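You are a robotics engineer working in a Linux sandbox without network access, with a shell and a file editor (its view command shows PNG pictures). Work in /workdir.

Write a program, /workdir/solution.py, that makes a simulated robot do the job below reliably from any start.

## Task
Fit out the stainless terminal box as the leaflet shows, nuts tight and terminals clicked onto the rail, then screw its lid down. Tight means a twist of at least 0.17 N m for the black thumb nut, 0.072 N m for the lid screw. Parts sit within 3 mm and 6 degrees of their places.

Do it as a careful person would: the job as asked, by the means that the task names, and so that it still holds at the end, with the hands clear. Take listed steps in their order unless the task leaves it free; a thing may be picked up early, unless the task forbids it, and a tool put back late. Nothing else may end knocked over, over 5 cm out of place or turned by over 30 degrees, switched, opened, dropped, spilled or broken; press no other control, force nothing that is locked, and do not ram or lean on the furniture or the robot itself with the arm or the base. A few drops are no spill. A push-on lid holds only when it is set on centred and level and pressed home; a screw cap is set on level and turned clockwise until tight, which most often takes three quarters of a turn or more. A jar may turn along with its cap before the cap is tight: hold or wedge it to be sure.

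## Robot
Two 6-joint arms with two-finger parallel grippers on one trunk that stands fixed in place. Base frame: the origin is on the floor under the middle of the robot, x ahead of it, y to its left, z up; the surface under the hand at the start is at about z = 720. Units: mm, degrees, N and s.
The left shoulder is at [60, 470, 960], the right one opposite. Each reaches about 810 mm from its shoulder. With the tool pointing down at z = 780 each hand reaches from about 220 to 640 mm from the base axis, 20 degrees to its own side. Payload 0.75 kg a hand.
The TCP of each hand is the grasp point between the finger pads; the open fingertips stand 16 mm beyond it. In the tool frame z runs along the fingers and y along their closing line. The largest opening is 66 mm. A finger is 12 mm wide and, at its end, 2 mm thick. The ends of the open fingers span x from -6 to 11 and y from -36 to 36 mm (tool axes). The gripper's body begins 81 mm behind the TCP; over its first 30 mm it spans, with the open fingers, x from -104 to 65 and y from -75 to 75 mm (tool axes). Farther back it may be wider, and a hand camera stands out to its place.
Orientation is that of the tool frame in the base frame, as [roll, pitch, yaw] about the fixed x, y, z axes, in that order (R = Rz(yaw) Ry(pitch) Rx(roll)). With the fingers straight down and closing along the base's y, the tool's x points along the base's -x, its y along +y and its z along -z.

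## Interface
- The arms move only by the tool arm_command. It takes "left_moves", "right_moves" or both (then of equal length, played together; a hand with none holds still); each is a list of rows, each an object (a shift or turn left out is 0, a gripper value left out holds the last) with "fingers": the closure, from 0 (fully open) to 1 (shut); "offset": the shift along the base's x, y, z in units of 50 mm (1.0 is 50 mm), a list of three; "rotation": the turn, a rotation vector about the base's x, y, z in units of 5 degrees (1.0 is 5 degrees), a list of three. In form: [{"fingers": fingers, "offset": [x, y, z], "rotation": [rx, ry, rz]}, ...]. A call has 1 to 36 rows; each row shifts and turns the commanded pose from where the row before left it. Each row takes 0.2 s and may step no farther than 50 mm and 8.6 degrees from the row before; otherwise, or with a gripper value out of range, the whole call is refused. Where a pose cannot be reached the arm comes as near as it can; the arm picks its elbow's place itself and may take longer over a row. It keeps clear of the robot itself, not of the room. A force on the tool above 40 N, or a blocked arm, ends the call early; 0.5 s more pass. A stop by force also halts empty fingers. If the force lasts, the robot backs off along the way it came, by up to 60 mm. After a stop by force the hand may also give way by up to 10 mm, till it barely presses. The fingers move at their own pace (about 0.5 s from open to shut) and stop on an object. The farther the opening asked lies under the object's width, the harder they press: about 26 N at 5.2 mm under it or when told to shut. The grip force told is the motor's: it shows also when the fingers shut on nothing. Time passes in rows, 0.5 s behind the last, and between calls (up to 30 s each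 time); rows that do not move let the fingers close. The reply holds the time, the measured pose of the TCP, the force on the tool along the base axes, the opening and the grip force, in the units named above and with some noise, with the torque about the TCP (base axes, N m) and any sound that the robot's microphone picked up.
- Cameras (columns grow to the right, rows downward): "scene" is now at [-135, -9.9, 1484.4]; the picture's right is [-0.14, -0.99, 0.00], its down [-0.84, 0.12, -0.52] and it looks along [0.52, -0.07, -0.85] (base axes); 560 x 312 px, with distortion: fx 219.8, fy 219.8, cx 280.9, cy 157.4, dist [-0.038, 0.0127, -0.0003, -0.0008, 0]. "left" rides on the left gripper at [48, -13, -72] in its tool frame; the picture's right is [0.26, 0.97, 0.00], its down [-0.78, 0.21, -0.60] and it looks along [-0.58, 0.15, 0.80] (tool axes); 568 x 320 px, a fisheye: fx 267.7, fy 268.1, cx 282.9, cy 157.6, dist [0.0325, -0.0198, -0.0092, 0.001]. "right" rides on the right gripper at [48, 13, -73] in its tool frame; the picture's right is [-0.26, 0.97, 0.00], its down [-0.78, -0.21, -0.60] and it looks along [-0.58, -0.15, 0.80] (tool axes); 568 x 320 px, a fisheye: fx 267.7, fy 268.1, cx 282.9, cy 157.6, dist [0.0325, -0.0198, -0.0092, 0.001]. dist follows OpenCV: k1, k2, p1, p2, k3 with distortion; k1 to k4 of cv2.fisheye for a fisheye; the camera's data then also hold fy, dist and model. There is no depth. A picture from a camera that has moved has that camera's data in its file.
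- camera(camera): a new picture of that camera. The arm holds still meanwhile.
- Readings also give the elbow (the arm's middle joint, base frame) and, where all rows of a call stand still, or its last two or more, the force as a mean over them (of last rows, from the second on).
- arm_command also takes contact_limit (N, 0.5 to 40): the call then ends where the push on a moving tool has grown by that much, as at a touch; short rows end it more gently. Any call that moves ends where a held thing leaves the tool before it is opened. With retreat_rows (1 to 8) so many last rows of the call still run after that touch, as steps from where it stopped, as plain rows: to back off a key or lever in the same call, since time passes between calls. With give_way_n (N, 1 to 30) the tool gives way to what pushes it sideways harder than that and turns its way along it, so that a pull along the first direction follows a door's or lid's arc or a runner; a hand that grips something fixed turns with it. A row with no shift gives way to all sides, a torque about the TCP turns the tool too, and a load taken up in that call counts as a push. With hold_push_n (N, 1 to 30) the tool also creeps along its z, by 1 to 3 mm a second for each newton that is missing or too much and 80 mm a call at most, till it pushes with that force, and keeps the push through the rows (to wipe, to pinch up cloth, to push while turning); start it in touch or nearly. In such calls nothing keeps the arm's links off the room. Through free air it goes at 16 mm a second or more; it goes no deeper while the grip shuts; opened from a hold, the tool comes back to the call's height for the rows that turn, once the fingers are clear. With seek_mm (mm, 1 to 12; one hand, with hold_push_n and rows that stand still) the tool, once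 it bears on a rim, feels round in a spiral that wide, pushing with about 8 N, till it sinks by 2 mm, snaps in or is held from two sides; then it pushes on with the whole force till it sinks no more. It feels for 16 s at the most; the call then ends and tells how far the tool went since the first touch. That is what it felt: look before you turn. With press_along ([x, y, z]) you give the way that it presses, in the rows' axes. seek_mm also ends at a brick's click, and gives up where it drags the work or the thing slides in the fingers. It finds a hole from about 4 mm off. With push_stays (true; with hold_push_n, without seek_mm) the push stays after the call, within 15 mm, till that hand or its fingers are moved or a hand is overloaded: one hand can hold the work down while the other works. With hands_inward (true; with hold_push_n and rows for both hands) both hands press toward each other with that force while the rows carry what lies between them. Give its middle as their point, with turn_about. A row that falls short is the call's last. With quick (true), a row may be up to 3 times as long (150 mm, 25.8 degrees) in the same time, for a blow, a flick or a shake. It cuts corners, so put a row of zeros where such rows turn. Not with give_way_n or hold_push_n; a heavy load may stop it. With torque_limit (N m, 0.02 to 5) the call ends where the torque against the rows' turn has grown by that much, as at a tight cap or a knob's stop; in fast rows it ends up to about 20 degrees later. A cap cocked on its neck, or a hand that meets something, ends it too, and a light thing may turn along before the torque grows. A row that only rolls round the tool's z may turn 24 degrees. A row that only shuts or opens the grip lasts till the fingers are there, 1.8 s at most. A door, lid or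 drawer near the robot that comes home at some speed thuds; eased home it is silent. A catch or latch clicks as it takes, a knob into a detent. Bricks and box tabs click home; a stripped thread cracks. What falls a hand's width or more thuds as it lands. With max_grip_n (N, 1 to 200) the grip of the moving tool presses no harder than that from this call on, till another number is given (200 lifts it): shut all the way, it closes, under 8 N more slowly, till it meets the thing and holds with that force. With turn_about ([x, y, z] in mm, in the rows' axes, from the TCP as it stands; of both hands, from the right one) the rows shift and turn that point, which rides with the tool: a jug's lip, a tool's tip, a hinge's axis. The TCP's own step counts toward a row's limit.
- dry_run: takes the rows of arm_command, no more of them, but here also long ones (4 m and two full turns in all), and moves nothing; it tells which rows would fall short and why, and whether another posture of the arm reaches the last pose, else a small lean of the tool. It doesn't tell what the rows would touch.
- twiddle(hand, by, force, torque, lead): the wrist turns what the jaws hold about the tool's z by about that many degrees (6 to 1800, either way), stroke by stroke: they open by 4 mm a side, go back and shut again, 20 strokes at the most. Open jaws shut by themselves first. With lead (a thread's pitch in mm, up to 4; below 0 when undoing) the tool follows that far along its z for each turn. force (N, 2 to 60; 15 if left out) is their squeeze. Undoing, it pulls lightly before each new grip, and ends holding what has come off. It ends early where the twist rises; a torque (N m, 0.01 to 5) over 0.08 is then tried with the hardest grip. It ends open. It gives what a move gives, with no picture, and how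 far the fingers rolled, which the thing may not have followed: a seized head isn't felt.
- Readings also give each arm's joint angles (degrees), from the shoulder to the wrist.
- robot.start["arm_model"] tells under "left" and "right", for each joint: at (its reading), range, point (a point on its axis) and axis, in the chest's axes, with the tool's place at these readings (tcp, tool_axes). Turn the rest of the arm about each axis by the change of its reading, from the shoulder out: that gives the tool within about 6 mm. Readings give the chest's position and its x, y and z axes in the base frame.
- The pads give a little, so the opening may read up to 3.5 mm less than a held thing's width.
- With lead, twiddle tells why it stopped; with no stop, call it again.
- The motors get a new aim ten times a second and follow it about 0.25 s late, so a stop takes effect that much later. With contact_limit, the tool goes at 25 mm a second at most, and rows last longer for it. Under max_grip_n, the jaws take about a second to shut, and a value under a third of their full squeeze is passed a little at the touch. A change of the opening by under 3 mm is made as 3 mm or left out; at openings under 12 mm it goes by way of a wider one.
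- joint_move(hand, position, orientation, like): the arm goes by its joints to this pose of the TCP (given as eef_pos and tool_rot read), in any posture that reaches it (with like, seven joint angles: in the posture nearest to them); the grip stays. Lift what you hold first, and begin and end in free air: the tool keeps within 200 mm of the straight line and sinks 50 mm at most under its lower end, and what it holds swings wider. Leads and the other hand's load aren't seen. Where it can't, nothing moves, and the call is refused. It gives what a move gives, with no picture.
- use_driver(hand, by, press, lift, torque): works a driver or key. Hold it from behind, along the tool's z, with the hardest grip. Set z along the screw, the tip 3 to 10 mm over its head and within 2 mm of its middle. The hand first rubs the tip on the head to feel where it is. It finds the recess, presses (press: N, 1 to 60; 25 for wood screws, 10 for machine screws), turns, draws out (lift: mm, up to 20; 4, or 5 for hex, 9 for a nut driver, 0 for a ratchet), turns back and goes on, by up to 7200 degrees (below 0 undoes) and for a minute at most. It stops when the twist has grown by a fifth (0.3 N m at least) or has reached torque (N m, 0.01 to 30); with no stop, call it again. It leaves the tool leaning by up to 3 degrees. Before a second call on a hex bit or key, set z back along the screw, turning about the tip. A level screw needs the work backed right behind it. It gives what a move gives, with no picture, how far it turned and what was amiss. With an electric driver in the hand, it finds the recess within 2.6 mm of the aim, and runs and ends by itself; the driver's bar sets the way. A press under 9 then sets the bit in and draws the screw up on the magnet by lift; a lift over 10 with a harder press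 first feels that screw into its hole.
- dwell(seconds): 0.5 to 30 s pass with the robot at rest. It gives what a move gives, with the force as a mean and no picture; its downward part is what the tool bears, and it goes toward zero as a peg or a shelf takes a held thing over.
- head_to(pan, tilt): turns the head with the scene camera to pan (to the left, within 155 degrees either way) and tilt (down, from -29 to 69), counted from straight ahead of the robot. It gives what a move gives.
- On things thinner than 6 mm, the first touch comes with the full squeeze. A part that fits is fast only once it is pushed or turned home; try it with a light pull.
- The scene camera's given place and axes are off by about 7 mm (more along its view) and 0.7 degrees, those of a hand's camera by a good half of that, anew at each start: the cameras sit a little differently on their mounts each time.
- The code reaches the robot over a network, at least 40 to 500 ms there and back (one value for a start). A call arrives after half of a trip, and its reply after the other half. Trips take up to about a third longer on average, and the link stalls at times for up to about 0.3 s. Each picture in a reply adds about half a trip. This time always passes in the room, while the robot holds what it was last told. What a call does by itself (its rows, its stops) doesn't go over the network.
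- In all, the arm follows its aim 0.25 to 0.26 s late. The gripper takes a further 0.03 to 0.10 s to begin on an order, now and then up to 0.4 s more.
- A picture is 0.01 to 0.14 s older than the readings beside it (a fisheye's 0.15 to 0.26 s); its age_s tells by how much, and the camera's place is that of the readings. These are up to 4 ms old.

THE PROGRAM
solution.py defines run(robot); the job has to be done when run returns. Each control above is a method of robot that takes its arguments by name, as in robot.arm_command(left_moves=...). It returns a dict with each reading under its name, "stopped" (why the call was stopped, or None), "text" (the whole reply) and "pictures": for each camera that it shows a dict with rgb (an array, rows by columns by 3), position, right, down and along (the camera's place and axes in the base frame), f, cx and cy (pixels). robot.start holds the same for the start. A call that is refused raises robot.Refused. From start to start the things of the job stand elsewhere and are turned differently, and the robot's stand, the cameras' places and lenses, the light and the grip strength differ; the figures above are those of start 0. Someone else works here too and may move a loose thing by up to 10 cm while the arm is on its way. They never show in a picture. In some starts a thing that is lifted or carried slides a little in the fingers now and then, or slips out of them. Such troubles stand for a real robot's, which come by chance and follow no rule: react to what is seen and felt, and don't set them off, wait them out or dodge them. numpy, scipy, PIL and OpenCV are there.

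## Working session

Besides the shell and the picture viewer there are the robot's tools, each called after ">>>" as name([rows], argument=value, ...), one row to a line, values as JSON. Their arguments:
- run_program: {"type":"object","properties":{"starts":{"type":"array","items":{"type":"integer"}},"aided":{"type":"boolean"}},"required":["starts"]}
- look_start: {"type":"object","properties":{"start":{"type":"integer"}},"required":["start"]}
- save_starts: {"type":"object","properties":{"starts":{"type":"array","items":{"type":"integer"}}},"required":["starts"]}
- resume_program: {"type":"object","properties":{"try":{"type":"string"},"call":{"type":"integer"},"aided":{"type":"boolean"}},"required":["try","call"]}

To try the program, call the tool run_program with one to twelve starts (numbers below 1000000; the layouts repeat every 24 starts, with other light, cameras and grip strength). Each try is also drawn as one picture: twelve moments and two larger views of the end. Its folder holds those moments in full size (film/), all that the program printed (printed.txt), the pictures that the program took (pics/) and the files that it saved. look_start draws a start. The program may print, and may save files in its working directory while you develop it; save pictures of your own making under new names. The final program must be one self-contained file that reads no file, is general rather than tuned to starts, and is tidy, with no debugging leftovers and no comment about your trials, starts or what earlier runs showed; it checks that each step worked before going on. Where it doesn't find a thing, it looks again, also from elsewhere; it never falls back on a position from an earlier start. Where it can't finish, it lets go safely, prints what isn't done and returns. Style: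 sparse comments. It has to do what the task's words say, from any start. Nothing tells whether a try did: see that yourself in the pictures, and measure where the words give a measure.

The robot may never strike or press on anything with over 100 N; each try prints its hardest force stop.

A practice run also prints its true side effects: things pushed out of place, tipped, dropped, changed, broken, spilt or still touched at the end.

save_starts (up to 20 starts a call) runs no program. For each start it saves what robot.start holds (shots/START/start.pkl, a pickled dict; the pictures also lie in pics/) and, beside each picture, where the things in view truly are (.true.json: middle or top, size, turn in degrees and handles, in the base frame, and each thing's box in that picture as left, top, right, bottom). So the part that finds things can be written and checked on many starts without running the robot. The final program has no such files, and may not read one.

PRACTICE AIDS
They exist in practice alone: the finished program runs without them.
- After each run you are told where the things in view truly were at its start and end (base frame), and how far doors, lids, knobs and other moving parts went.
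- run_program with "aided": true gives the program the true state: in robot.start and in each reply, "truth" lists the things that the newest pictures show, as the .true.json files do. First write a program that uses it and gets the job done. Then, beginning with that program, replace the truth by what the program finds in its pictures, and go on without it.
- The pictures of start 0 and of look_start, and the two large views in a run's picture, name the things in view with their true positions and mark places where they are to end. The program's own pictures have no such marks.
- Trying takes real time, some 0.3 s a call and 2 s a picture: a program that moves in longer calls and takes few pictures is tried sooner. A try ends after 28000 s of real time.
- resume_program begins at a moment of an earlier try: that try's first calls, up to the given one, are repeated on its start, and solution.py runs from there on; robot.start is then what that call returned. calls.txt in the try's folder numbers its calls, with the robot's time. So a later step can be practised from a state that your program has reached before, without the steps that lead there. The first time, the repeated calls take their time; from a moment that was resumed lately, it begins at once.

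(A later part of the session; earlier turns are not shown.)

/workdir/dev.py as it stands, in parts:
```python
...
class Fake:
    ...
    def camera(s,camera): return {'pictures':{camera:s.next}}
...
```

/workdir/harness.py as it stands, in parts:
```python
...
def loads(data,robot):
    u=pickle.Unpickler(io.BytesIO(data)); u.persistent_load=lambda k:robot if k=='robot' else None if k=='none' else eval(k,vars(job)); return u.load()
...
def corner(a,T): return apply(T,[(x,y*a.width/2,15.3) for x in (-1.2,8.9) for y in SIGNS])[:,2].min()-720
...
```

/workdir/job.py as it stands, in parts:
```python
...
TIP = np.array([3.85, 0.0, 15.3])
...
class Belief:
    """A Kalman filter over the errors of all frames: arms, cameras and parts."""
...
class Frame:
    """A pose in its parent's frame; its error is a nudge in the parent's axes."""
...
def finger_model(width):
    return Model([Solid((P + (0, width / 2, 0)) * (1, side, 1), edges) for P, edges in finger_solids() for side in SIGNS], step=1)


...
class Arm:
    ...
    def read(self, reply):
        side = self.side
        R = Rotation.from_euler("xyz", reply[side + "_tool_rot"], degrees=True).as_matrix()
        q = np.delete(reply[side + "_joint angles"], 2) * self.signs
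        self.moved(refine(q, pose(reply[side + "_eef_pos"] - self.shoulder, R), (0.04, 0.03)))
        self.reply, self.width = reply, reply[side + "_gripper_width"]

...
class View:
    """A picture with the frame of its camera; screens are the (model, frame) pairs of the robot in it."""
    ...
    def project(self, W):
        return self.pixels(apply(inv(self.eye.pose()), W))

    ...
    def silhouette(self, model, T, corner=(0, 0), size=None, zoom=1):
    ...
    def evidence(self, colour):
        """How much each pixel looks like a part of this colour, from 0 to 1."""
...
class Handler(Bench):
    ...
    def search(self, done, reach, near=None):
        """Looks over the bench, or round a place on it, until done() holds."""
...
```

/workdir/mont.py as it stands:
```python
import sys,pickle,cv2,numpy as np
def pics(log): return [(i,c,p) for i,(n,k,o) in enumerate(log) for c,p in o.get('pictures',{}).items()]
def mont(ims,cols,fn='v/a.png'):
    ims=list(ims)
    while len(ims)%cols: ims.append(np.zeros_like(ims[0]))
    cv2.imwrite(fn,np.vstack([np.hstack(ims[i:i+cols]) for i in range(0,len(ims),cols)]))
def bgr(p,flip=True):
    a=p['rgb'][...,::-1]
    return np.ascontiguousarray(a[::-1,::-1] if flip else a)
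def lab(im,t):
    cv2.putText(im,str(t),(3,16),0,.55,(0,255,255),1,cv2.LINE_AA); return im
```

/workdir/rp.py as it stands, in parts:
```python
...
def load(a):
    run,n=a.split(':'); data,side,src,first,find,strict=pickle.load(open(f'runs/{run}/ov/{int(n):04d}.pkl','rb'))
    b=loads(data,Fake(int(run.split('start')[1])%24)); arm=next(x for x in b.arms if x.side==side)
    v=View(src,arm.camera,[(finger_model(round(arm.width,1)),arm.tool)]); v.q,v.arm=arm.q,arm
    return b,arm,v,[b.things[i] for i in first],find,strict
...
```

View /workdir/v/a.png

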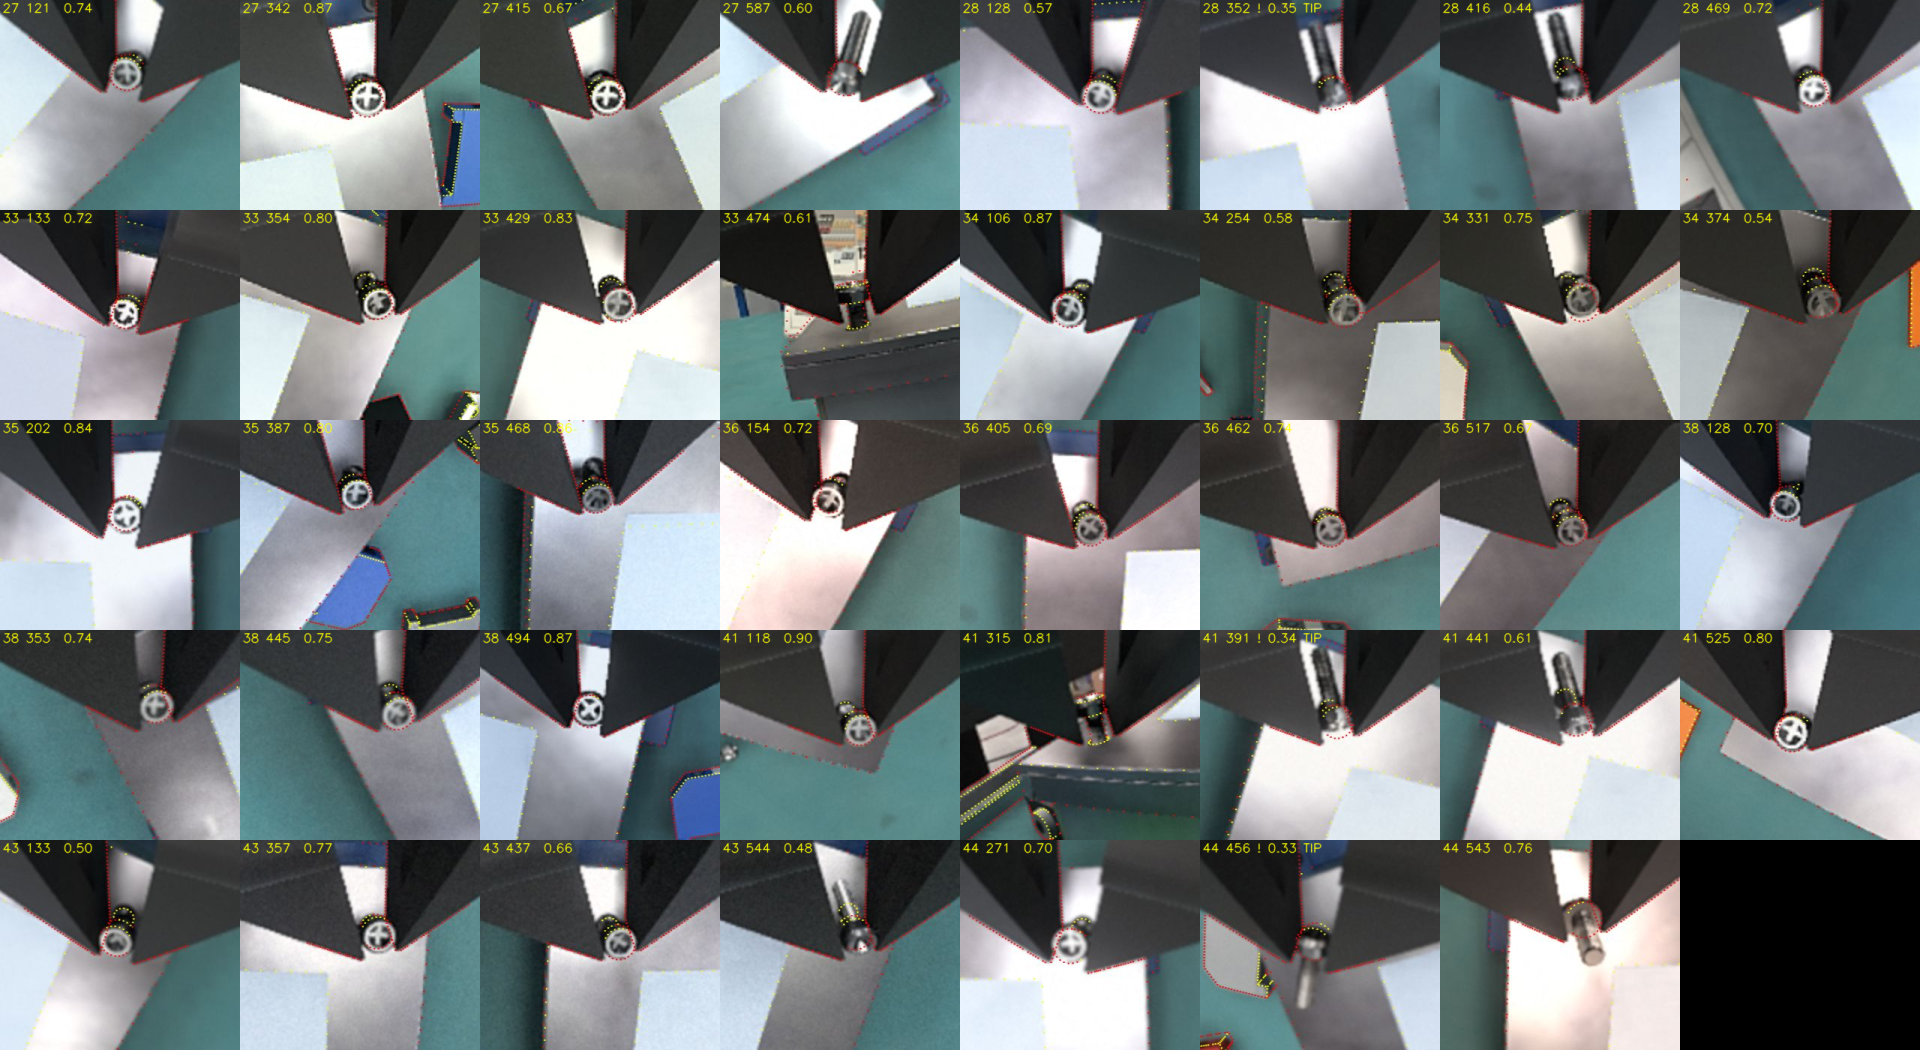

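```bash
cd /workdir && python - <<'E'
import re,numpy as np
bad={(27,587),(28,416),(41,441),(43,544),(44,543)}
for s in (27,28,33,34,35,36,38,41,43,44):
    out=None; last=0
    for l in open(f'runs/019_start{s}/log.txt'):
        w=l.split()
        if 'GAUGE' in l:
            v=[float(x) for x in re.findall(r'-?[\d.]+',l.split('[')[1].split(']')[0])]; out=[f"{s}/{w[0]} x{v[0]:.0f} z{v[2]:.0f} t{v[4]:.0f} L{w[-1]}"]
        if out is None: continue
        if ' look ' in l:
            last=int(w[0]); m=re.search(r'inhand \[(.*)\]',l)
            if m: out.append('(%.0f)'%float(m.group(1).split()[4]))
        if 'lower to' in l:
            v=[float(x) for x in l.split('[')[1].split(']')[0].split()]; tx,ty=v[0]-17.5*np.radians(v[4]),v[1]+17.5*np.radians(v[3])
            out.append(('' if 'to 8' in l else '>')+f"{v[2]:.1f}"+(f"@{tx:.1f},{ty:.1f}" if 'to 8' in l else ''))
        if 'wiggle' in l: out.append('W')
        if 'DONE start' in l or 'TROUBLE' in l: print(' '.join(out)[:330],'BAD' if (s,last) in bad or 'TROUBLE' in l else ''); out=None
E
```

```text
27/110 x-3 z1 t3 L50 (3) (3) 8.6@0.6,-0.6 >-0.0 (2) 
27/330 x-1 z1 t4 L45 (4) (4) 7.0@0.8,-0.2 >0.5 (4) 
27/404 x-1 z0 t-1 L45 (-0) (-1) 8.3@0.6,-0.5 >-0.4 (-0) 
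27/475 x-1 z-1 t8 L40 (9) (9) 10.6@-0.1,0.8 10.5@1.1,-0.6 10.7@-0.1,1.2 10.6@1.1,0.8 W 10.7@0.8,1.1 W 10.4@1.6,0.6 (10) 9.8@-0.2,-0.1 10.0@0.9,1.3 9.9@0.9,0.2 9.8@1.4,0.3 W 9.6@1.5,0.3 W 9.5@1.5,0.2 (11) 9.5@0.7,-0.0 9.4@-1.2,0.9 9.6@0.2,0.7 9.3@1.6,0.3 W 9.3@1.5,-0.1 W 9.3@1.2,-0.3 (11) 9.9@0.6,-0.7 9.9@0.4,0.4 9.8@1.5,-0.8 9.9 BAD
28/116 x-0 z0 t1 L50 (1) (1) 7.6@0.4,0.2 >0.9 (0) 
28/286 x1 z-0 t14 L50 (16) (15) 11.1@0.1,1.1 10.6@1.8,0.9 10.9@2.4,0.5 10.7@1.9,1.1 W 10.2@1.2,2.2 W 10.1@1.3,1.7 (15) 9.4@-0.4,0.3 9.5@1.0,0.8 9.5@-0.2,-0.5 9.3@1.0,1.0 W 8.8@0.9,0.9 W 8.7@1.2,1.1 (15) 8.5@0.4,-0.1 >-1.0 (15) BAD
28/376 x-1 z-1 t12 L50 (11) (11) 10.8@0.6,1.0 10.6@1.5,0.1 10.0@2.9,0.3 9.5@4.1,0.5 W 9.9@1.8,0.3 W 8.8@1.7,0.6 (10) 8.5@0.5,-0.2 >-0.0 (10) BAD
28/456 x-2 z0 t-2 L45 (-3) (-3) 6.8@-0.5,-0.3 >-0.2 (-3) 
33/116 x-2 z0 t1 L50 (2) (1) 10.7@1.2,-0.7 8.0@1.4,2.5 >-1.0 (1) 
33/344 x-2 z1 t-6 L50 (-5) (-4) 7.3@0.2,-0.5 >0.6 (-4) 
33/417 x-0 z0 t10 L40 (11) (12) 8.6@-2.5,-1.3 >-1.9 (13) 
33/463 x-0 z1 t9 L-45 (8) (7) 8.0@-0.3,0.2 >0.3 (7) 
34/88 x-1 z-1 t1 L40 (1) (0) 9.8@0.0,-0.4 7.7@-0.8,-1.0 >0.5 (0) 
34/245 x1 z0 t0 L55 (-0) (-0) 5.5@0.5,-1.3 >0.3 (-0) 
34/309 x-2 z2 t11 L50 (9) (9) 8.9@0.8,-0.1 9.0@1.2,0.0 9.2@0.5,-1.3 8.6@1.3,1.0 >-0.4 (9) 
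34/365 x-1 z0 t-6 L55 (-5) (-4) 7.4@0.4,-0.6 >-0.0 (-4) 
35/190 x-4 z1 t-3 L35 (-3) (-3) 6.6@0.5,1.0 >-2.0 (-2) 
35/358 x-2 z2 t-2 L55 (-2) (-2) 8.8@0.2,-0.1 8.9@1.4,0.2 9.1@-0.8,-0.5 8.8@-0.0,0.0 W 9.1@0.4,0.6 W 8.3@0.3,-1.9 >-0.4 (-2) 
35/445 x-1 z2 t2 L60 (2) (3) 7.8@0.3,0.2 >7.7 W >7.7 W >-0.2 (2) 
36/113 x-2 z-2 t5 L45 (5) (5) 12.4@0.6,-1.7 12.4@1.1,1.0 12.1@0.7,-1.2 11.6@1.6,-2.6 W 12.0@2.0,-2.3 W 11.6@1.5,-2.7 (6) 10.8@1.0,-1.4 7.2@-1.0,-2.5 >-0.1 (6) 
36/329 x-1 z1 t4 L40 (-1) (-1) 10.7@0.3,0.5 10.7@0.9,0.8 10.5@0.5,0.4 10.6@0.7,1.1 W 10.5@0.8,1.7 W 10.8@1.0,2.1 (-0) 10.2@-0.8,0.2 10.3@-0.3,1.7 10.3@-0.7,1.7 10.1@1.8,1.8 W 10.3@1.2,1.2 W 10.3@0.2,1.6 (0) 9.3@-0.6,0.1 9.2@-0.1,-0.0 10.6@1.8,1.0 6.4@0.6,-1.3 >0.4 (-0) 
36/442 x-1 z2 t3 L40 (4) (4) 10.9@0.6,0.9 11.1@1.9,1.2 10.7@0.2,-0.5 8.1@0.9,-0.4 >0.2 (4) 
36/502 x-0 z-1 t-6 L45 (-6) (-7) 7.1@-0.0,-0.0 >1.7 (-8) 
38/115 x-3 z0 t-7 L50 (-6) (-4) 6.0@-0.6,-0.0 >-0.8 (-4) 
38/345 x-2 z-1 t-7 L50 (-5) (-5) 5.4@-1.2,-0.3 >0.3 (-5) 
38/426 x-0 z-0 t-2 L50 (-3) (-3) 11.1@-0.8,0.2 11.0@0.3,1.8 6.4@-0.6,-2.2 >1.0 (-3) 
38/484 x-3 z2 t3 L40 (4) (5) 6.9@0.4,1.5 >0.7 (6) 
41/91 x0 z0 t-7 L40 (-8) (-8) 7.2@-0.3,-0.9 >5.1 W >4.3 W >2.5 (-9) 
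41/301 x-1 z-1 t-2 L-50 (-2) (-2) 8.0@-1.1,0.7 >1.0 (-2) 
41/353 x-1 z-0 t16 L55 (16) (16) 9.8@0.3,0.6 9.7@-0.9,0.3 9.7@1.4,-0.2 9.0@0.5,2.0 W 8.3@-1.5,1.9 >7.8 W >5.5 W >-0.9 (16) BAD
41/415 x-2 z-2 t17 L50 (17) (18) 9.2@-0.2,-0.1 8.4@0.4,2.0 >8.1 W >6.3 W >-0.6 (18) BAD
41/514 x-0 z1 t-1 L40 (-1) (-0) 8.2@1.2,-0.1 >0.1 (0) 
43/109 x-1 z-0 t7 L50 (-3) (-4) 11.3@1.4,-0.6 11.2@0.1,-1.3 11.3@0.1,-1.0 10.9@1.6,-1.5 W 7.9@0.1,0.8 >7.7 W >-0.3 (-4) 
43/343 x-1 z0 t13 L50 (11) (9) 8.4@-3.6,-0.2 >5.5 W >-2.3 (10) 
43/423 x-1 z2 t2 L45 (2) (3) 9.3@0.7,1.8 5.7@-2.1,0.5 >0.3 (2) 
43/498 x-4 z2 t1 L45 (1) (2) 9.7@-1.7,-0.9 9.7@-0.3,-1.3 9.5@0.2,-0.8 8.9@0.9,1.1 W 8.4@-1.5,-1.3 >7.0 W >5.9 W >4.2 (2) 3.6@-0.9,-2.3 >1.5 (2) BAD
44/136 x-3 z-2 t-9 L50 (-10) (-11) 8.8@-0.5,0.3 8.5@-0.1,-1.0 >8.1 W >8.0 W >4.9 (-11) 7.8@-0.5,-0.2 >7.6 W >7.7 W >4.3 (-11) 7.7@-0.6,0.4 >7.2 W >7.2 W >4.1 (-11) 7.8@-0.9,0.7 >6.8 W >6.9 W >6.8 BAD
44/237 x-3 z1 t9 L40 (11) (12) 10.1@-0.4,0.5 10.3@1.6,0.2 10.0@1.6,-1.2 9.8@0.7,-1.3 W 9.4@-0.6,-2.5 W 7.7@-2.0,-5.5 >0.4 (12) 
44/407 x-3 z1 t-11 L40 (-9) (-8) 13.4@0.9,-0.9 13.3@1.4,0.6 13.4@0.1,-0.3 13.2@1.1,-1.7 W 13.0@1.0,-1.5 W 11.7@0.6,-1.5 (-8) 11.4@0.3,-0.1 11.2@-1.0,1.2 11.1@0.5,-1.9 8.4@-1.7,-0.5 >-1.3 (-8) BAD
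44/534 x-1 z-0 t4 L40 (5) (5) 6.9@-0.2,-0.3 >-0.5 (6) BAD
```

```bash
cd /workdir && python - <<'E'
import cv2,glob,numpy as np,re
from mont import *
ims=[]
def crop(f):
    im=cv2.imread(f); return cv2.resize(im[290:500,470:650],(240,280),interpolation=cv2.INTER_CUBIC)
for s,g in ((27,475),(28,286),(28,376),(41,353),(41,415),(44,407),(44,534),(33,417),(34,309),(36,329),(43,498),(27,330)):
    L=[l for l in open(f'runs/019_start{s}/log.txt') if ' look ' in l and int(l.split()[0])>=g][:4]
    for l in (L[0],L[2],L[3]) if 0 else (L[0],L[2]):
        n=int(l.split()[0]); q=re.search(r'lid s!? [\d.]+',l)
        ims.append(lab(crop(f'runs/019_start{s}/ov/{n:04d}.jpg'),f"{s} {n} {q.group(0)[5:] if q else ''}"))
mont(ims,8)
E
```

```text
(no output)
```

View /workdir/v/a.png

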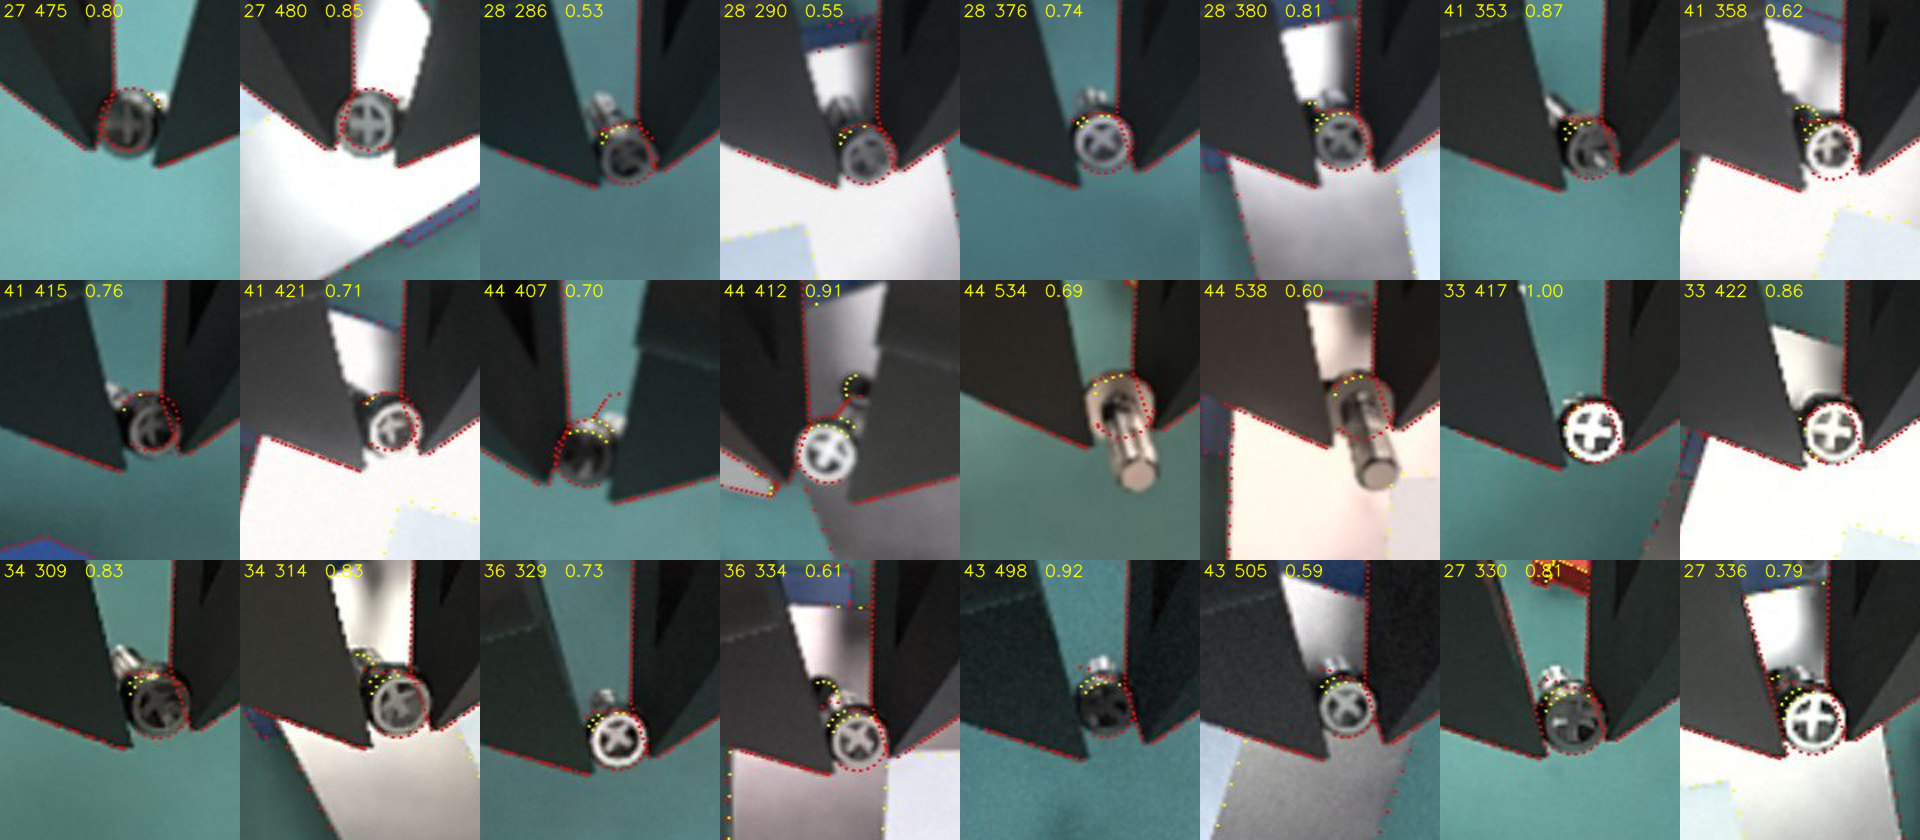

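```bash
cd /workdir && sed -n '1,135p;281,330p' src/f_see.py; cat src/d_belief.py | sed -n 1,200p | grep -v '^$'
```

```text
# ---------------------------------------------------------------- pictures

CHROMA = {"plain": (0.39, 0.0), "green": (-0.35, -0.6), "blue": (-0.1, 0.53), "red": (1.4, -0.07), "orange": (1.03, -0.9)}


def smooth(image, sigma):
    return cv2.GaussianBlur(image.astype(np.float32), (0, 0), sigma)


def grow(mask, radius):
    return cv2.dilate(mask.astype(np.uint8), cv2.getStructuringElement(cv2.MORPH_ELLIPSE, (2 * radius + 1,) * 2)) > 0


class View:
    """A picture with the frame of its camera; screens are the (model, frame) pairs of the robot in it."""

    def __init__(self, picture, eye, screens=()):
        self.rgb, self.eye, self.screens = np.asarray(picture["rgb"]), eye, list(screens)
        self.f = np.array([picture["f"], picture.get("fy", picture["f"])])
        self.c = np.array([picture["cx"], picture["cy"]])
        self.fisheye = picture.get("model") == "fisheye"
        k = np.asarray(picture.get("dist", np.zeros(5)), float)
        self.bend = np.r_[(k[:4] if self.fisheye else k[[0, 1, 4]])[::-1], 1]
        self.size = np.array(self.rgb.shape[1::-1])
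        self.image = smooth(self.rgb, 0.6)
        self.noise = 1.5 * np.median(np.linalg.norm(np.diff(self.image[::4], axis=1), axis=2))

    def pixels(self, Q):
        """Where points of the camera's frame fall."""
        r = np.hypot(Q[..., 0], Q[..., 1]) + 1e-9
        t = np.minimum(np.arctan2(r, Q[..., 2]), 1.25 if self.fisheye else 1.05)
        t = t if self.fisheye else np.tan(t)
        return Q[..., :2] * (t * np.polyval(self.bend, t * t) / r)[..., None] * self.f + self.c

    def project(self, W):
        return self.pixels(apply(inv(self.eye.pose()), W))

    def rays(self, U):
        x = (U - self.c) / self.f
        t = d = np.linalg.norm(x, axis=-1, keepdims=True) + 1e-9
        for _ in range(5):
            t = d / np.polyval(self.bend, t * t)
        t = t if self.fisheye else np.arctan(t)
        return np.concatenate([np.sin(t) * x / d, np.cos(t)], -1) @ self.eye.pose()[:3, :3].T

    def on_level(self, U, z):
        eye, rays = self.eye.pose()[:3, 3], self.rays(U)
        return eye + rays * (z - eye[2]) / np.minimum(rays[..., 2:], -0.05)

    def inside(self, U, margin=3):
        ok = ((U > margin) & (U < self.size - 1 - margin)).all(-1)
        return ok & (np.linalg.norm((U - self.c) / self.f, axis=-1) < 1.02) if self.fisheye else ok

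    def distance(self, point):
        return np.linalg.norm(point - self.eye.pose()[:3, 3])

    def faces(self, thing):
        Q = apply(inv(self.eye.pose()), thing.middle())
        reach = thing.model.radius / np.linalg.norm(Q)
        return reach > 0.7 or (Q[2] > 0 and self.inside(self.pixels(Q), -1.2 * reach * self.f[0]) if reach < 0.2
                               else self.inside(self.project(apply(thing.pose(), thing.model.corners))).any())

    def silhouette(self, model, T, corner=(0, 0), size=None, zoom=1):
        mask = np.zeros((self.size if size is None else size)[::-1] * zoom, np.uint8)
        M = inv(self.eye.pose()) @ T
        for solid in model.solids:
            Q = apply(M, solid.points)
            if model.radius > 40:
                Q = ((Q[:, None] + Q) / 2).reshape(-1, 3)
            Q = Q[Q[:, 2] > 0]
            if len(Q) > 2:
                U = (self.pixels(Q) - corner + 0.5) * zoom - 0.5
                cv2.fillConvexPoly(mask, cv2.convexHull(np.round(U * 16).astype(np.int32)), 255, cv2.LINE_8, 4)
        return cv2.resize(mask, None, fx=1 / zoom, fy=1 / zoom, interpolation=cv2.INTER_AREA).astype(np.float32) / 255

    @cached_property
    def grid(self):
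        return np.stack(np.meshgrid(*map(np.arange, self.size)), -1).astype(np.float32)

    @cached_property
    def blind(self):
        return grow(sum((self.silhouette(m, f.pose()) for m, f in self.screens), ~self.inside(self.grid, 0)) > 0, 3)

    @cached_property
    def tones(self):
        """Log red/green, blue/green and brightness against the mat nearby, and the mat itself."""
        log = np.log(self.image + 4)
        tones = np.dstack([log[..., 0] - log[..., 1], log[..., 2] - log[..., 1], log[..., 1]])
        mat = (np.abs(tones[..., 0] + 0.44) < 0.24) & (np.abs(tones[..., 1] - 0.03) < 0.24) & (self.image[..., 1] > 45)
        mat = ~grow(~mat, 2)
        usual = np.median(tones[mat], axis=0) if mat.sum() > 200 else np.array([-0.41, 0.01, 4.9])
        small = cv2.resize(np.dstack([(tones - usual) * mat[..., None], mat]).astype(np.float32), None, fx=0.25, fy=0.25, interpolation=cv2.INTER_AREA)
        near = cv2.resize(smooth(small, 7), tuple(self.size))
        return (tones - usual - near[..., :3] / (near[..., 3:] + 0.02)).astype(np.float32), mat

    def evidence(self, colour):
        """How much each pixel looks like a part of this colour, from 0 to 1."""
        u, v, light = np.moveaxis(self.tones[0], 2, 0)
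        a, b = CHROMA.get(colour, CHROMA["plain"])
        share, off = (u * a + v * b) / (a * a + b * b), np.abs(u * b - v * a) / np.hypot(a, b)
        if colour in CHROMA:
            off, share = off / np.maximum(share, 1), np.minimum(share, 1)
        found = np.clip(2.5 * share - (0.45 if colour == "steel" else 0.75), 0, 1) * (share < 2) * np.clip(2 - off / (0.11 + 0.14 * np.hypot(a, b)), 0, 1)
        if colour in CHROMA:
            return cv2.morphologyEx(found.astype(np.float32), cv2.MORPH_CLOSE, cv2.getStructuringElement(cv2.MORPH_ELLIPSE, (11, 11)))
        return np.maximum(found, light < -1.2).astype(np.float32)

    @cached_property
    def edge_maps(self):
        """For eight directions of the normal: how clearly an edge runs through each pixel."""
        gx, gy = (cv2.Sobel(self.image, -1, *d) / 8 for d in ((1, 0), (0, 1)))
        xx, xy, yy = (gx * gx).sum(2), (gx * gy).sum(2), (gy * gy).sum(2)
        across = [np.sqrt(np.abs(xx * np.cos(a) ** 2 + xy * np.sin(2 * a) + yy * np.sin(a) ** 2)) for a in np.arange(8) * np.pi / 8]
        return np.array([np.maximum(across[i] - across[i - 4], 0) / (across[i] + 5 + self.noise) for i in range(8)], np.float32)

    def nearest_edges(self, U, normals, window):
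        """Offset and strength of the likeliest edge along each normal."""
        s = np.arange(-np.ceil(window.max()) - 1, np.ceil(window.max()) + 1.1, 0.5)
        X = U[:, None] + s[:, None] * normals[:, None]
        along = normals[:, None, ::-1] * (1, -1)
        profile = sum(cv2.remap(self.image, (X + k * along).astype(np.float32), None, cv2.INTER_CUBIC, borderMode=cv2.BORDER_REPLICATE)
                      for k in (-0.8, 0, 0.8)) / 3
        slope = np.linalg.norm(profile[:, 2:] - profile[:, :-2], axis=2)
        left, mid, right, s = slope[:, :-2], slope[:, 1:-1], slope[:, 2:], s[2:-2]
        score = np.minimum(mid, 20 + 0.1 * mid) * (mid >= left) * (mid > right) * np.exp(-(s / window[:, None]) ** 2) * (np.abs(s) <= window[:, None])
        at = np.arange(len(U)), score.argmax(1)
        fine = 0.25 * (left[at] - right[at]) / np.minimum(left[at] - 2 * mid[at] + right[at], -1e-6)
        return s[at[1]] + np.clip(fine, -0.3, 0.3), mid[at] * (score[at] > 0)


# ---------------------------------------------------------------- fitting a part's edges

def edge_points(view, model, T, screens, most=500):
            hit, spill, seen = (np.atleast_2d((a * b).sum()) for a, b in ((self.evidence, shape), (self.evidence, rim), (self.open, shape)))
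        score = hit / (np.maximum(seen, 0.75 * area) + np.maximum(spill, 0) + 0.1 * (area - seen))
        at = np.unravel_index(score.argmax(), score.shape)
        return score[at], np.array(at[::-1]) - slide


def recognise(view, kind, evidence, hidden, centre, area, level=TABLE):
    """Score and pose of the resting part that best explains the blob at a pixel."""
    model = kind.model
    span = model.radius * view.f[0] / view.distance(view.on_level(centre, level + model.middle[2])) * (1.15 if view.fisheye else 1.4)
    slide = int(3 + 0.35 * span)
    patch = Patch(view, evidence, hidden, centre, int(1.15 * span) + slide + 3)
    tried = []
    for n, rest in enumerate(kind.rests):
        z = level + apply(rest, model.middle)[2]
        place = view.on_level(centre, z)
        upright = abs(rest[2, 2]) > 0.99
        yaws = np.arange(0, 360 / len(kind.twins) if upright else 360, 12 if model.radius < 40 else 5)[:1 if upright and kind.twins is ANY_TURN else None]
        for yaw in yaws:
            T = shift(place[0], place[1], level) @ spin(z=yaw) @ rest
            if yaw == 0 and area < 0.3 * view.silhouette(model, T, patch.corner, patch.size).sum():
                break
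            score, moved = patch.match(model, T, slide)
            tried.append((score - 0.04 * min(n, 1), shift(*view.on_level(centre + moved, z) - place) @ T))
            if yaw == 60 and max(t[0] for t in tried[-6:]) < 0.35 and kind.model.radius < 40:
                break
    best = (0.0, None)
    for score, T in sorted(tried, key=lambda t: -t[0])[:4]:
        points = edge_points(view, model, T, view.screens)
        if score > 0.45 and len(points[0]) >= 12:
            fit = Fit(view, T, points, spread(4, 4, 0.3, 0.3, 0.3, 8))
            better = patch.match(model, fit.pose)[0]
            total = (0.6 * max(better, score - 0.03) + 0.4 * fit.quality) - 0.03 * (abs(abs(T[2, 2]) - abs(kind.rests[0][2, 2])) > 0.5)
            if fit.quality > 0.7 * kind.clarity:
                best = max(best, (total, fit.pose if better > score - 0.08 else T), key=lambda b: b[0])
    return best


def blobs(evidence, hidden, least):
    """Middle and area of each patch of evidence, the largest first."""
    mask = cv2.morphologyEx(((evidence > 0.5) & ~hidden).astype(np.uint8), cv2.MORPH_CLOSE, np.ones((3, 3), np.uint8))
    _, labels, stats, middles = cv2.connectedComponentsWithStats(mask)
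    order = [i for i in np.argsort(-stats[:, 4]) if i and stats[i, 4] >= least]
    return [(middles[i], labels == i) for i in order[:25]]
# ---------------------------------------------------------------- where things are, and how surely
def lever(r):
    """Carries a nudge over to a point that lies r farther on the same body."""
    A = np.eye(6)
    A[:3, 3:] = np.radians(np.cross(np.eye(3), r)).T
    return A
def both(R):
    return np.kron(np.eye(2), R)
def spread(*sigma):
    """Covariance of a nudge from (shift, turn) or from all six deviations."""
    return np.diag(np.repeat(sigma, 6 // len(sigma)).astype(float) ** 2)
class Belief:
    """A Kalman filter over the errors of all frames: arms, cameras and parts."""
    def __init__(self):
        self.P, self.frames = np.zeros((0, 0)), []
    def add(self, frame):
        self.frames.append(frame)
        self.P = np.pad(self.P, (0, 6))
        return slice(len(self.P) - 6, len(self.P))
    def save(self):
        return self.P.copy(), [dict(vars(f)) for f in self.frames]
    def restore(self, saved):
        self.P = saved[0].copy()
        for frame, values in zip(self.frames, saved[1]):
            vars(frame).update(values)
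    def observe(self, H, information, z):
        PH = self.P @ H.T
        gain = PH @ np.linalg.solve(np.eye(6) + information @ H @ PH, information)
        self.P -= gain @ PH.T
        self.P = (self.P + self.P.T) / 2
        step = gain @ z
        for frame in self.frames:
            frame.correct(step[frame.slot])
class Frame:
    """A pose in its parent's frame; its error is a nudge in the parent's axes."""
    def __init__(self, belief, parent=None, local=np.eye(4), doubt=spread(0, 0)):
        self.belief, self.slot = belief, belief.add(self)
        self.reset(parent, local, doubt)
    def reset(self, parent, local, doubt):
        self.parent, self.local = parent, local
        P = self.belief.P
        P[self.slot] = P[:, self.slot] = 0
        P[self.slot, self.slot] = doubt
    def loosen(self, doubt):
        self.belief.P[self.slot, self.slot] += doubt
    def correct(self, step):
        self.local = nudge(self.local, step)
    def freedom(self):
        return np.eye(6)
    def pose(self):
        return self.local if self.parent is None else self.parent.pose() @ self.local
    def jacobian(self):
        if self.parent is None:
            return np.zeros((6, len(self.belief.P)))
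        T = self.parent.pose()
        J = lever(T[:3, :3] @ self.local[:3, 3]) @ self.parent.jacobian()
        J[:, self.slot] += both(T[:3, :3]) @ self.freedom()
        return J
    def against(self, other):
        """Jacobian of this frame's nudge relative to another frame, in base axes."""
        return self.jacobian() - lever(self.pose()[:3, 3] - other.pose()[:3, 3]) @ other.jacobian()
    def within(self, other):
        return inv(other.pose()) @ self.pose()
    def attach(self, parent, doubt):
        A = both(parent.pose()[:3, :3]).T @ self.against(parent)
        P = self.belief.P
        rows = A @ P
        self.parent, self.local = parent, self.within(parent)
        P[self.slot], P[:, self.slot] = rows, rows.T
        P[self.slot, self.slot] = rows @ A.T + doubt
    def pin(self, local, *sigma):
        """Takes in that the frame has this local pose, so exactly along each axis."""
        H = np.zeros((6, len(self.belief.P)))
        H[:, self.slot] = np.eye(6)
        self.belief.observe(H, np.linalg.inv(spread(*sigma)), gap(local, self.local))
class Thing(Frame):
    """A part; it has no parent while its place is unknown."""
    def __init__(self, belief, kind, colour):
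        super().__init__(belief)
        self.kind, self.model, self.colour = kind, kind.model, colour
        self.fitted, self.handled, self.turned, self.failures = False, False, 0.0, 0
        self.shades, self.votes, self.last_seen = [], 0.0, None
    def __str__(self):
        return f"{self.colour} terminal" if self.kind is TERMINAL else self.kind.name
    def middle(self):
        return apply(self.pose(), self.model.middle)
    def forget(self):
        self.last_seen = self.middle()
        self.reset(None, np.eye(4), spread(0, 0))
        self.fitted, self.votes, self.turned = False, 0.0, 0.0
```

```bash
cd /workdir && cat > g1.py <<'E'
import glob,json,re,pickle,cv2,numpy as np,harness,job
from job import *
class Dummy: pass
def cases():
    out=[]
    for d in sorted(glob.glob('runs/01[89]_start*')):
        L=open(d+'/log.txt').read().split('\n')
        if not any('GAUGE' in l for l in L): continue
        cams=[int(l.split()[0]) for l in open(d+'/calls.txt') if 'camera' in l]; pics=sorted((f for f in glob.glob(d+'/pics/*.png') if '/000_' not in f),key=lambda f:int(f.split('/')[-1].split('_')[0]))
        m=dict(zip(cams,pics)); states=sorted(int(f.split('_')[-1][:-4]) for f in glob.glob(d+'/state_*.pkl')); w=7.8
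        for l in L:
            if 'jaws 0.0' in l: w=float(l.split('->')[1].split()[0])
            if 'GAUGE' in l:
                n=int(l.split()[0]); f=m[n]; side='left' if 'left' in f else 'right'
                st=min((s for s in states if s>=n),default=states[-1]); b=harness.loads(open(f'{d}/state_{st}.pkl','rb').read(),None)
                arm=[a for a in b.arms if a.side==side][0]; p=json.load(open(f[:-3]+'json')); p['rgb']=cv2.imread(f)[...,::-1].copy()
                old=[float(x) for x in l.split('[')[1].split(']')[0].split()]
                out.append(dict(name=f"{d[7]}{d.split('start')[1]}/{n}",p=p,cam=arm.camera.local,w=w,lean=int(l.split()[-1]),old=old,side=side))
    return out
if __name__=='__main__':
    c=cases(); pickle.dump(c,open('gauges.pkl','wb')); print(len(c),c[0]['p'].keys())
E
python g1.py; sed -n 12,27p src/c_parts.py; python - <<'E'
import pickle,cv2,numpy as np,job
from job import *
from mont import *
C=pickle.load(open('/workdir/gauges.pkl','rb')); ims=[]
for c in C[15:47:2]:
    B=Belief(); tool=Frame(B,None); eye=Frame(B,tool,c['cam']); v=View(c['p'],eye,[(finger_model(c['w']),tool)])
    u=v.project(TIP+(0,0,-2)).round().astype(int); corner=u-(35,45); size=np.array([70,80])
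    sil=v.silhouette(finger_model(c['w']),np.eye(4),corner,size,3)
    crop=v.rgb[corner[1]:corner[1]+80,corner[0]:corner[0]+70,::-1]; im=cv2.resize(crop,None,fx=3,fy=3,interpolation=cv2.INTER_CUBIC); im=(255*(im/255)**0.6).astype(np.uint8)
    cs,_=cv2.findContours((cv2.resize(sil,None,fx=3,fy=3)>0.5).astype(np.uint8),cv2.RETR_LIST,cv2.CHAIN_APPROX_NONE); cv2.drawContours(im,cs,-1,(0,0,255),1)
    e=v.evidence('steel')[corner[1]:corner[1]+80,corner[0]:corner[0]+70]; e=cv2.cvtColor(cv2.resize((e*255).astype(np.uint8),None,fx=3,fy=3,interpolation=cv2.INTER_NEAREST),cv2.COLOR_GRAY2BGR); cv2.drawContours(e,cs,-1,(0,0,255),1)
    ims+=[lab(im,c['name']),e]
mont(ims,8)
E
```

```text
61 dict_keys(['position', 'right', 'down', 'along', 'f', 'cx', 'cy', 'fy', 'dist', 'model', 'age_s', 'rgb'])

    def __init__(self, tool, width, cost, final, approach=None, opening=None):
        self.tool, self.width, self.cost, self.final = tool, width, cost, final
        self.square, self.approach = approach is None, tool if approach is None else approach
        self.opening = opening or min(65, width + 11)


def grip(point, axis, width, cost=0.0, depths=(0,), final=True, leans=range(0, 360, 10), aside=0.0):
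    """Grasps that shut along one axis of a part, the tips at or past a point, with any lean about that axis."""
    y = np.asarray(axis, float)
    z = -EZ if abs(y[2]) < 0.5 else -EX
    return [Grasp(pose(point + along * d, np.c_[np.cross(side * y, along), side * y, along]) @ inv(pose(TIP + aside * EX)),
                  width, cost + 0.25 * (max(depths) - d), final)
            for along in (turn(y * lean) @ z for lean in leans) for side in SIGNS for d in depths]
```

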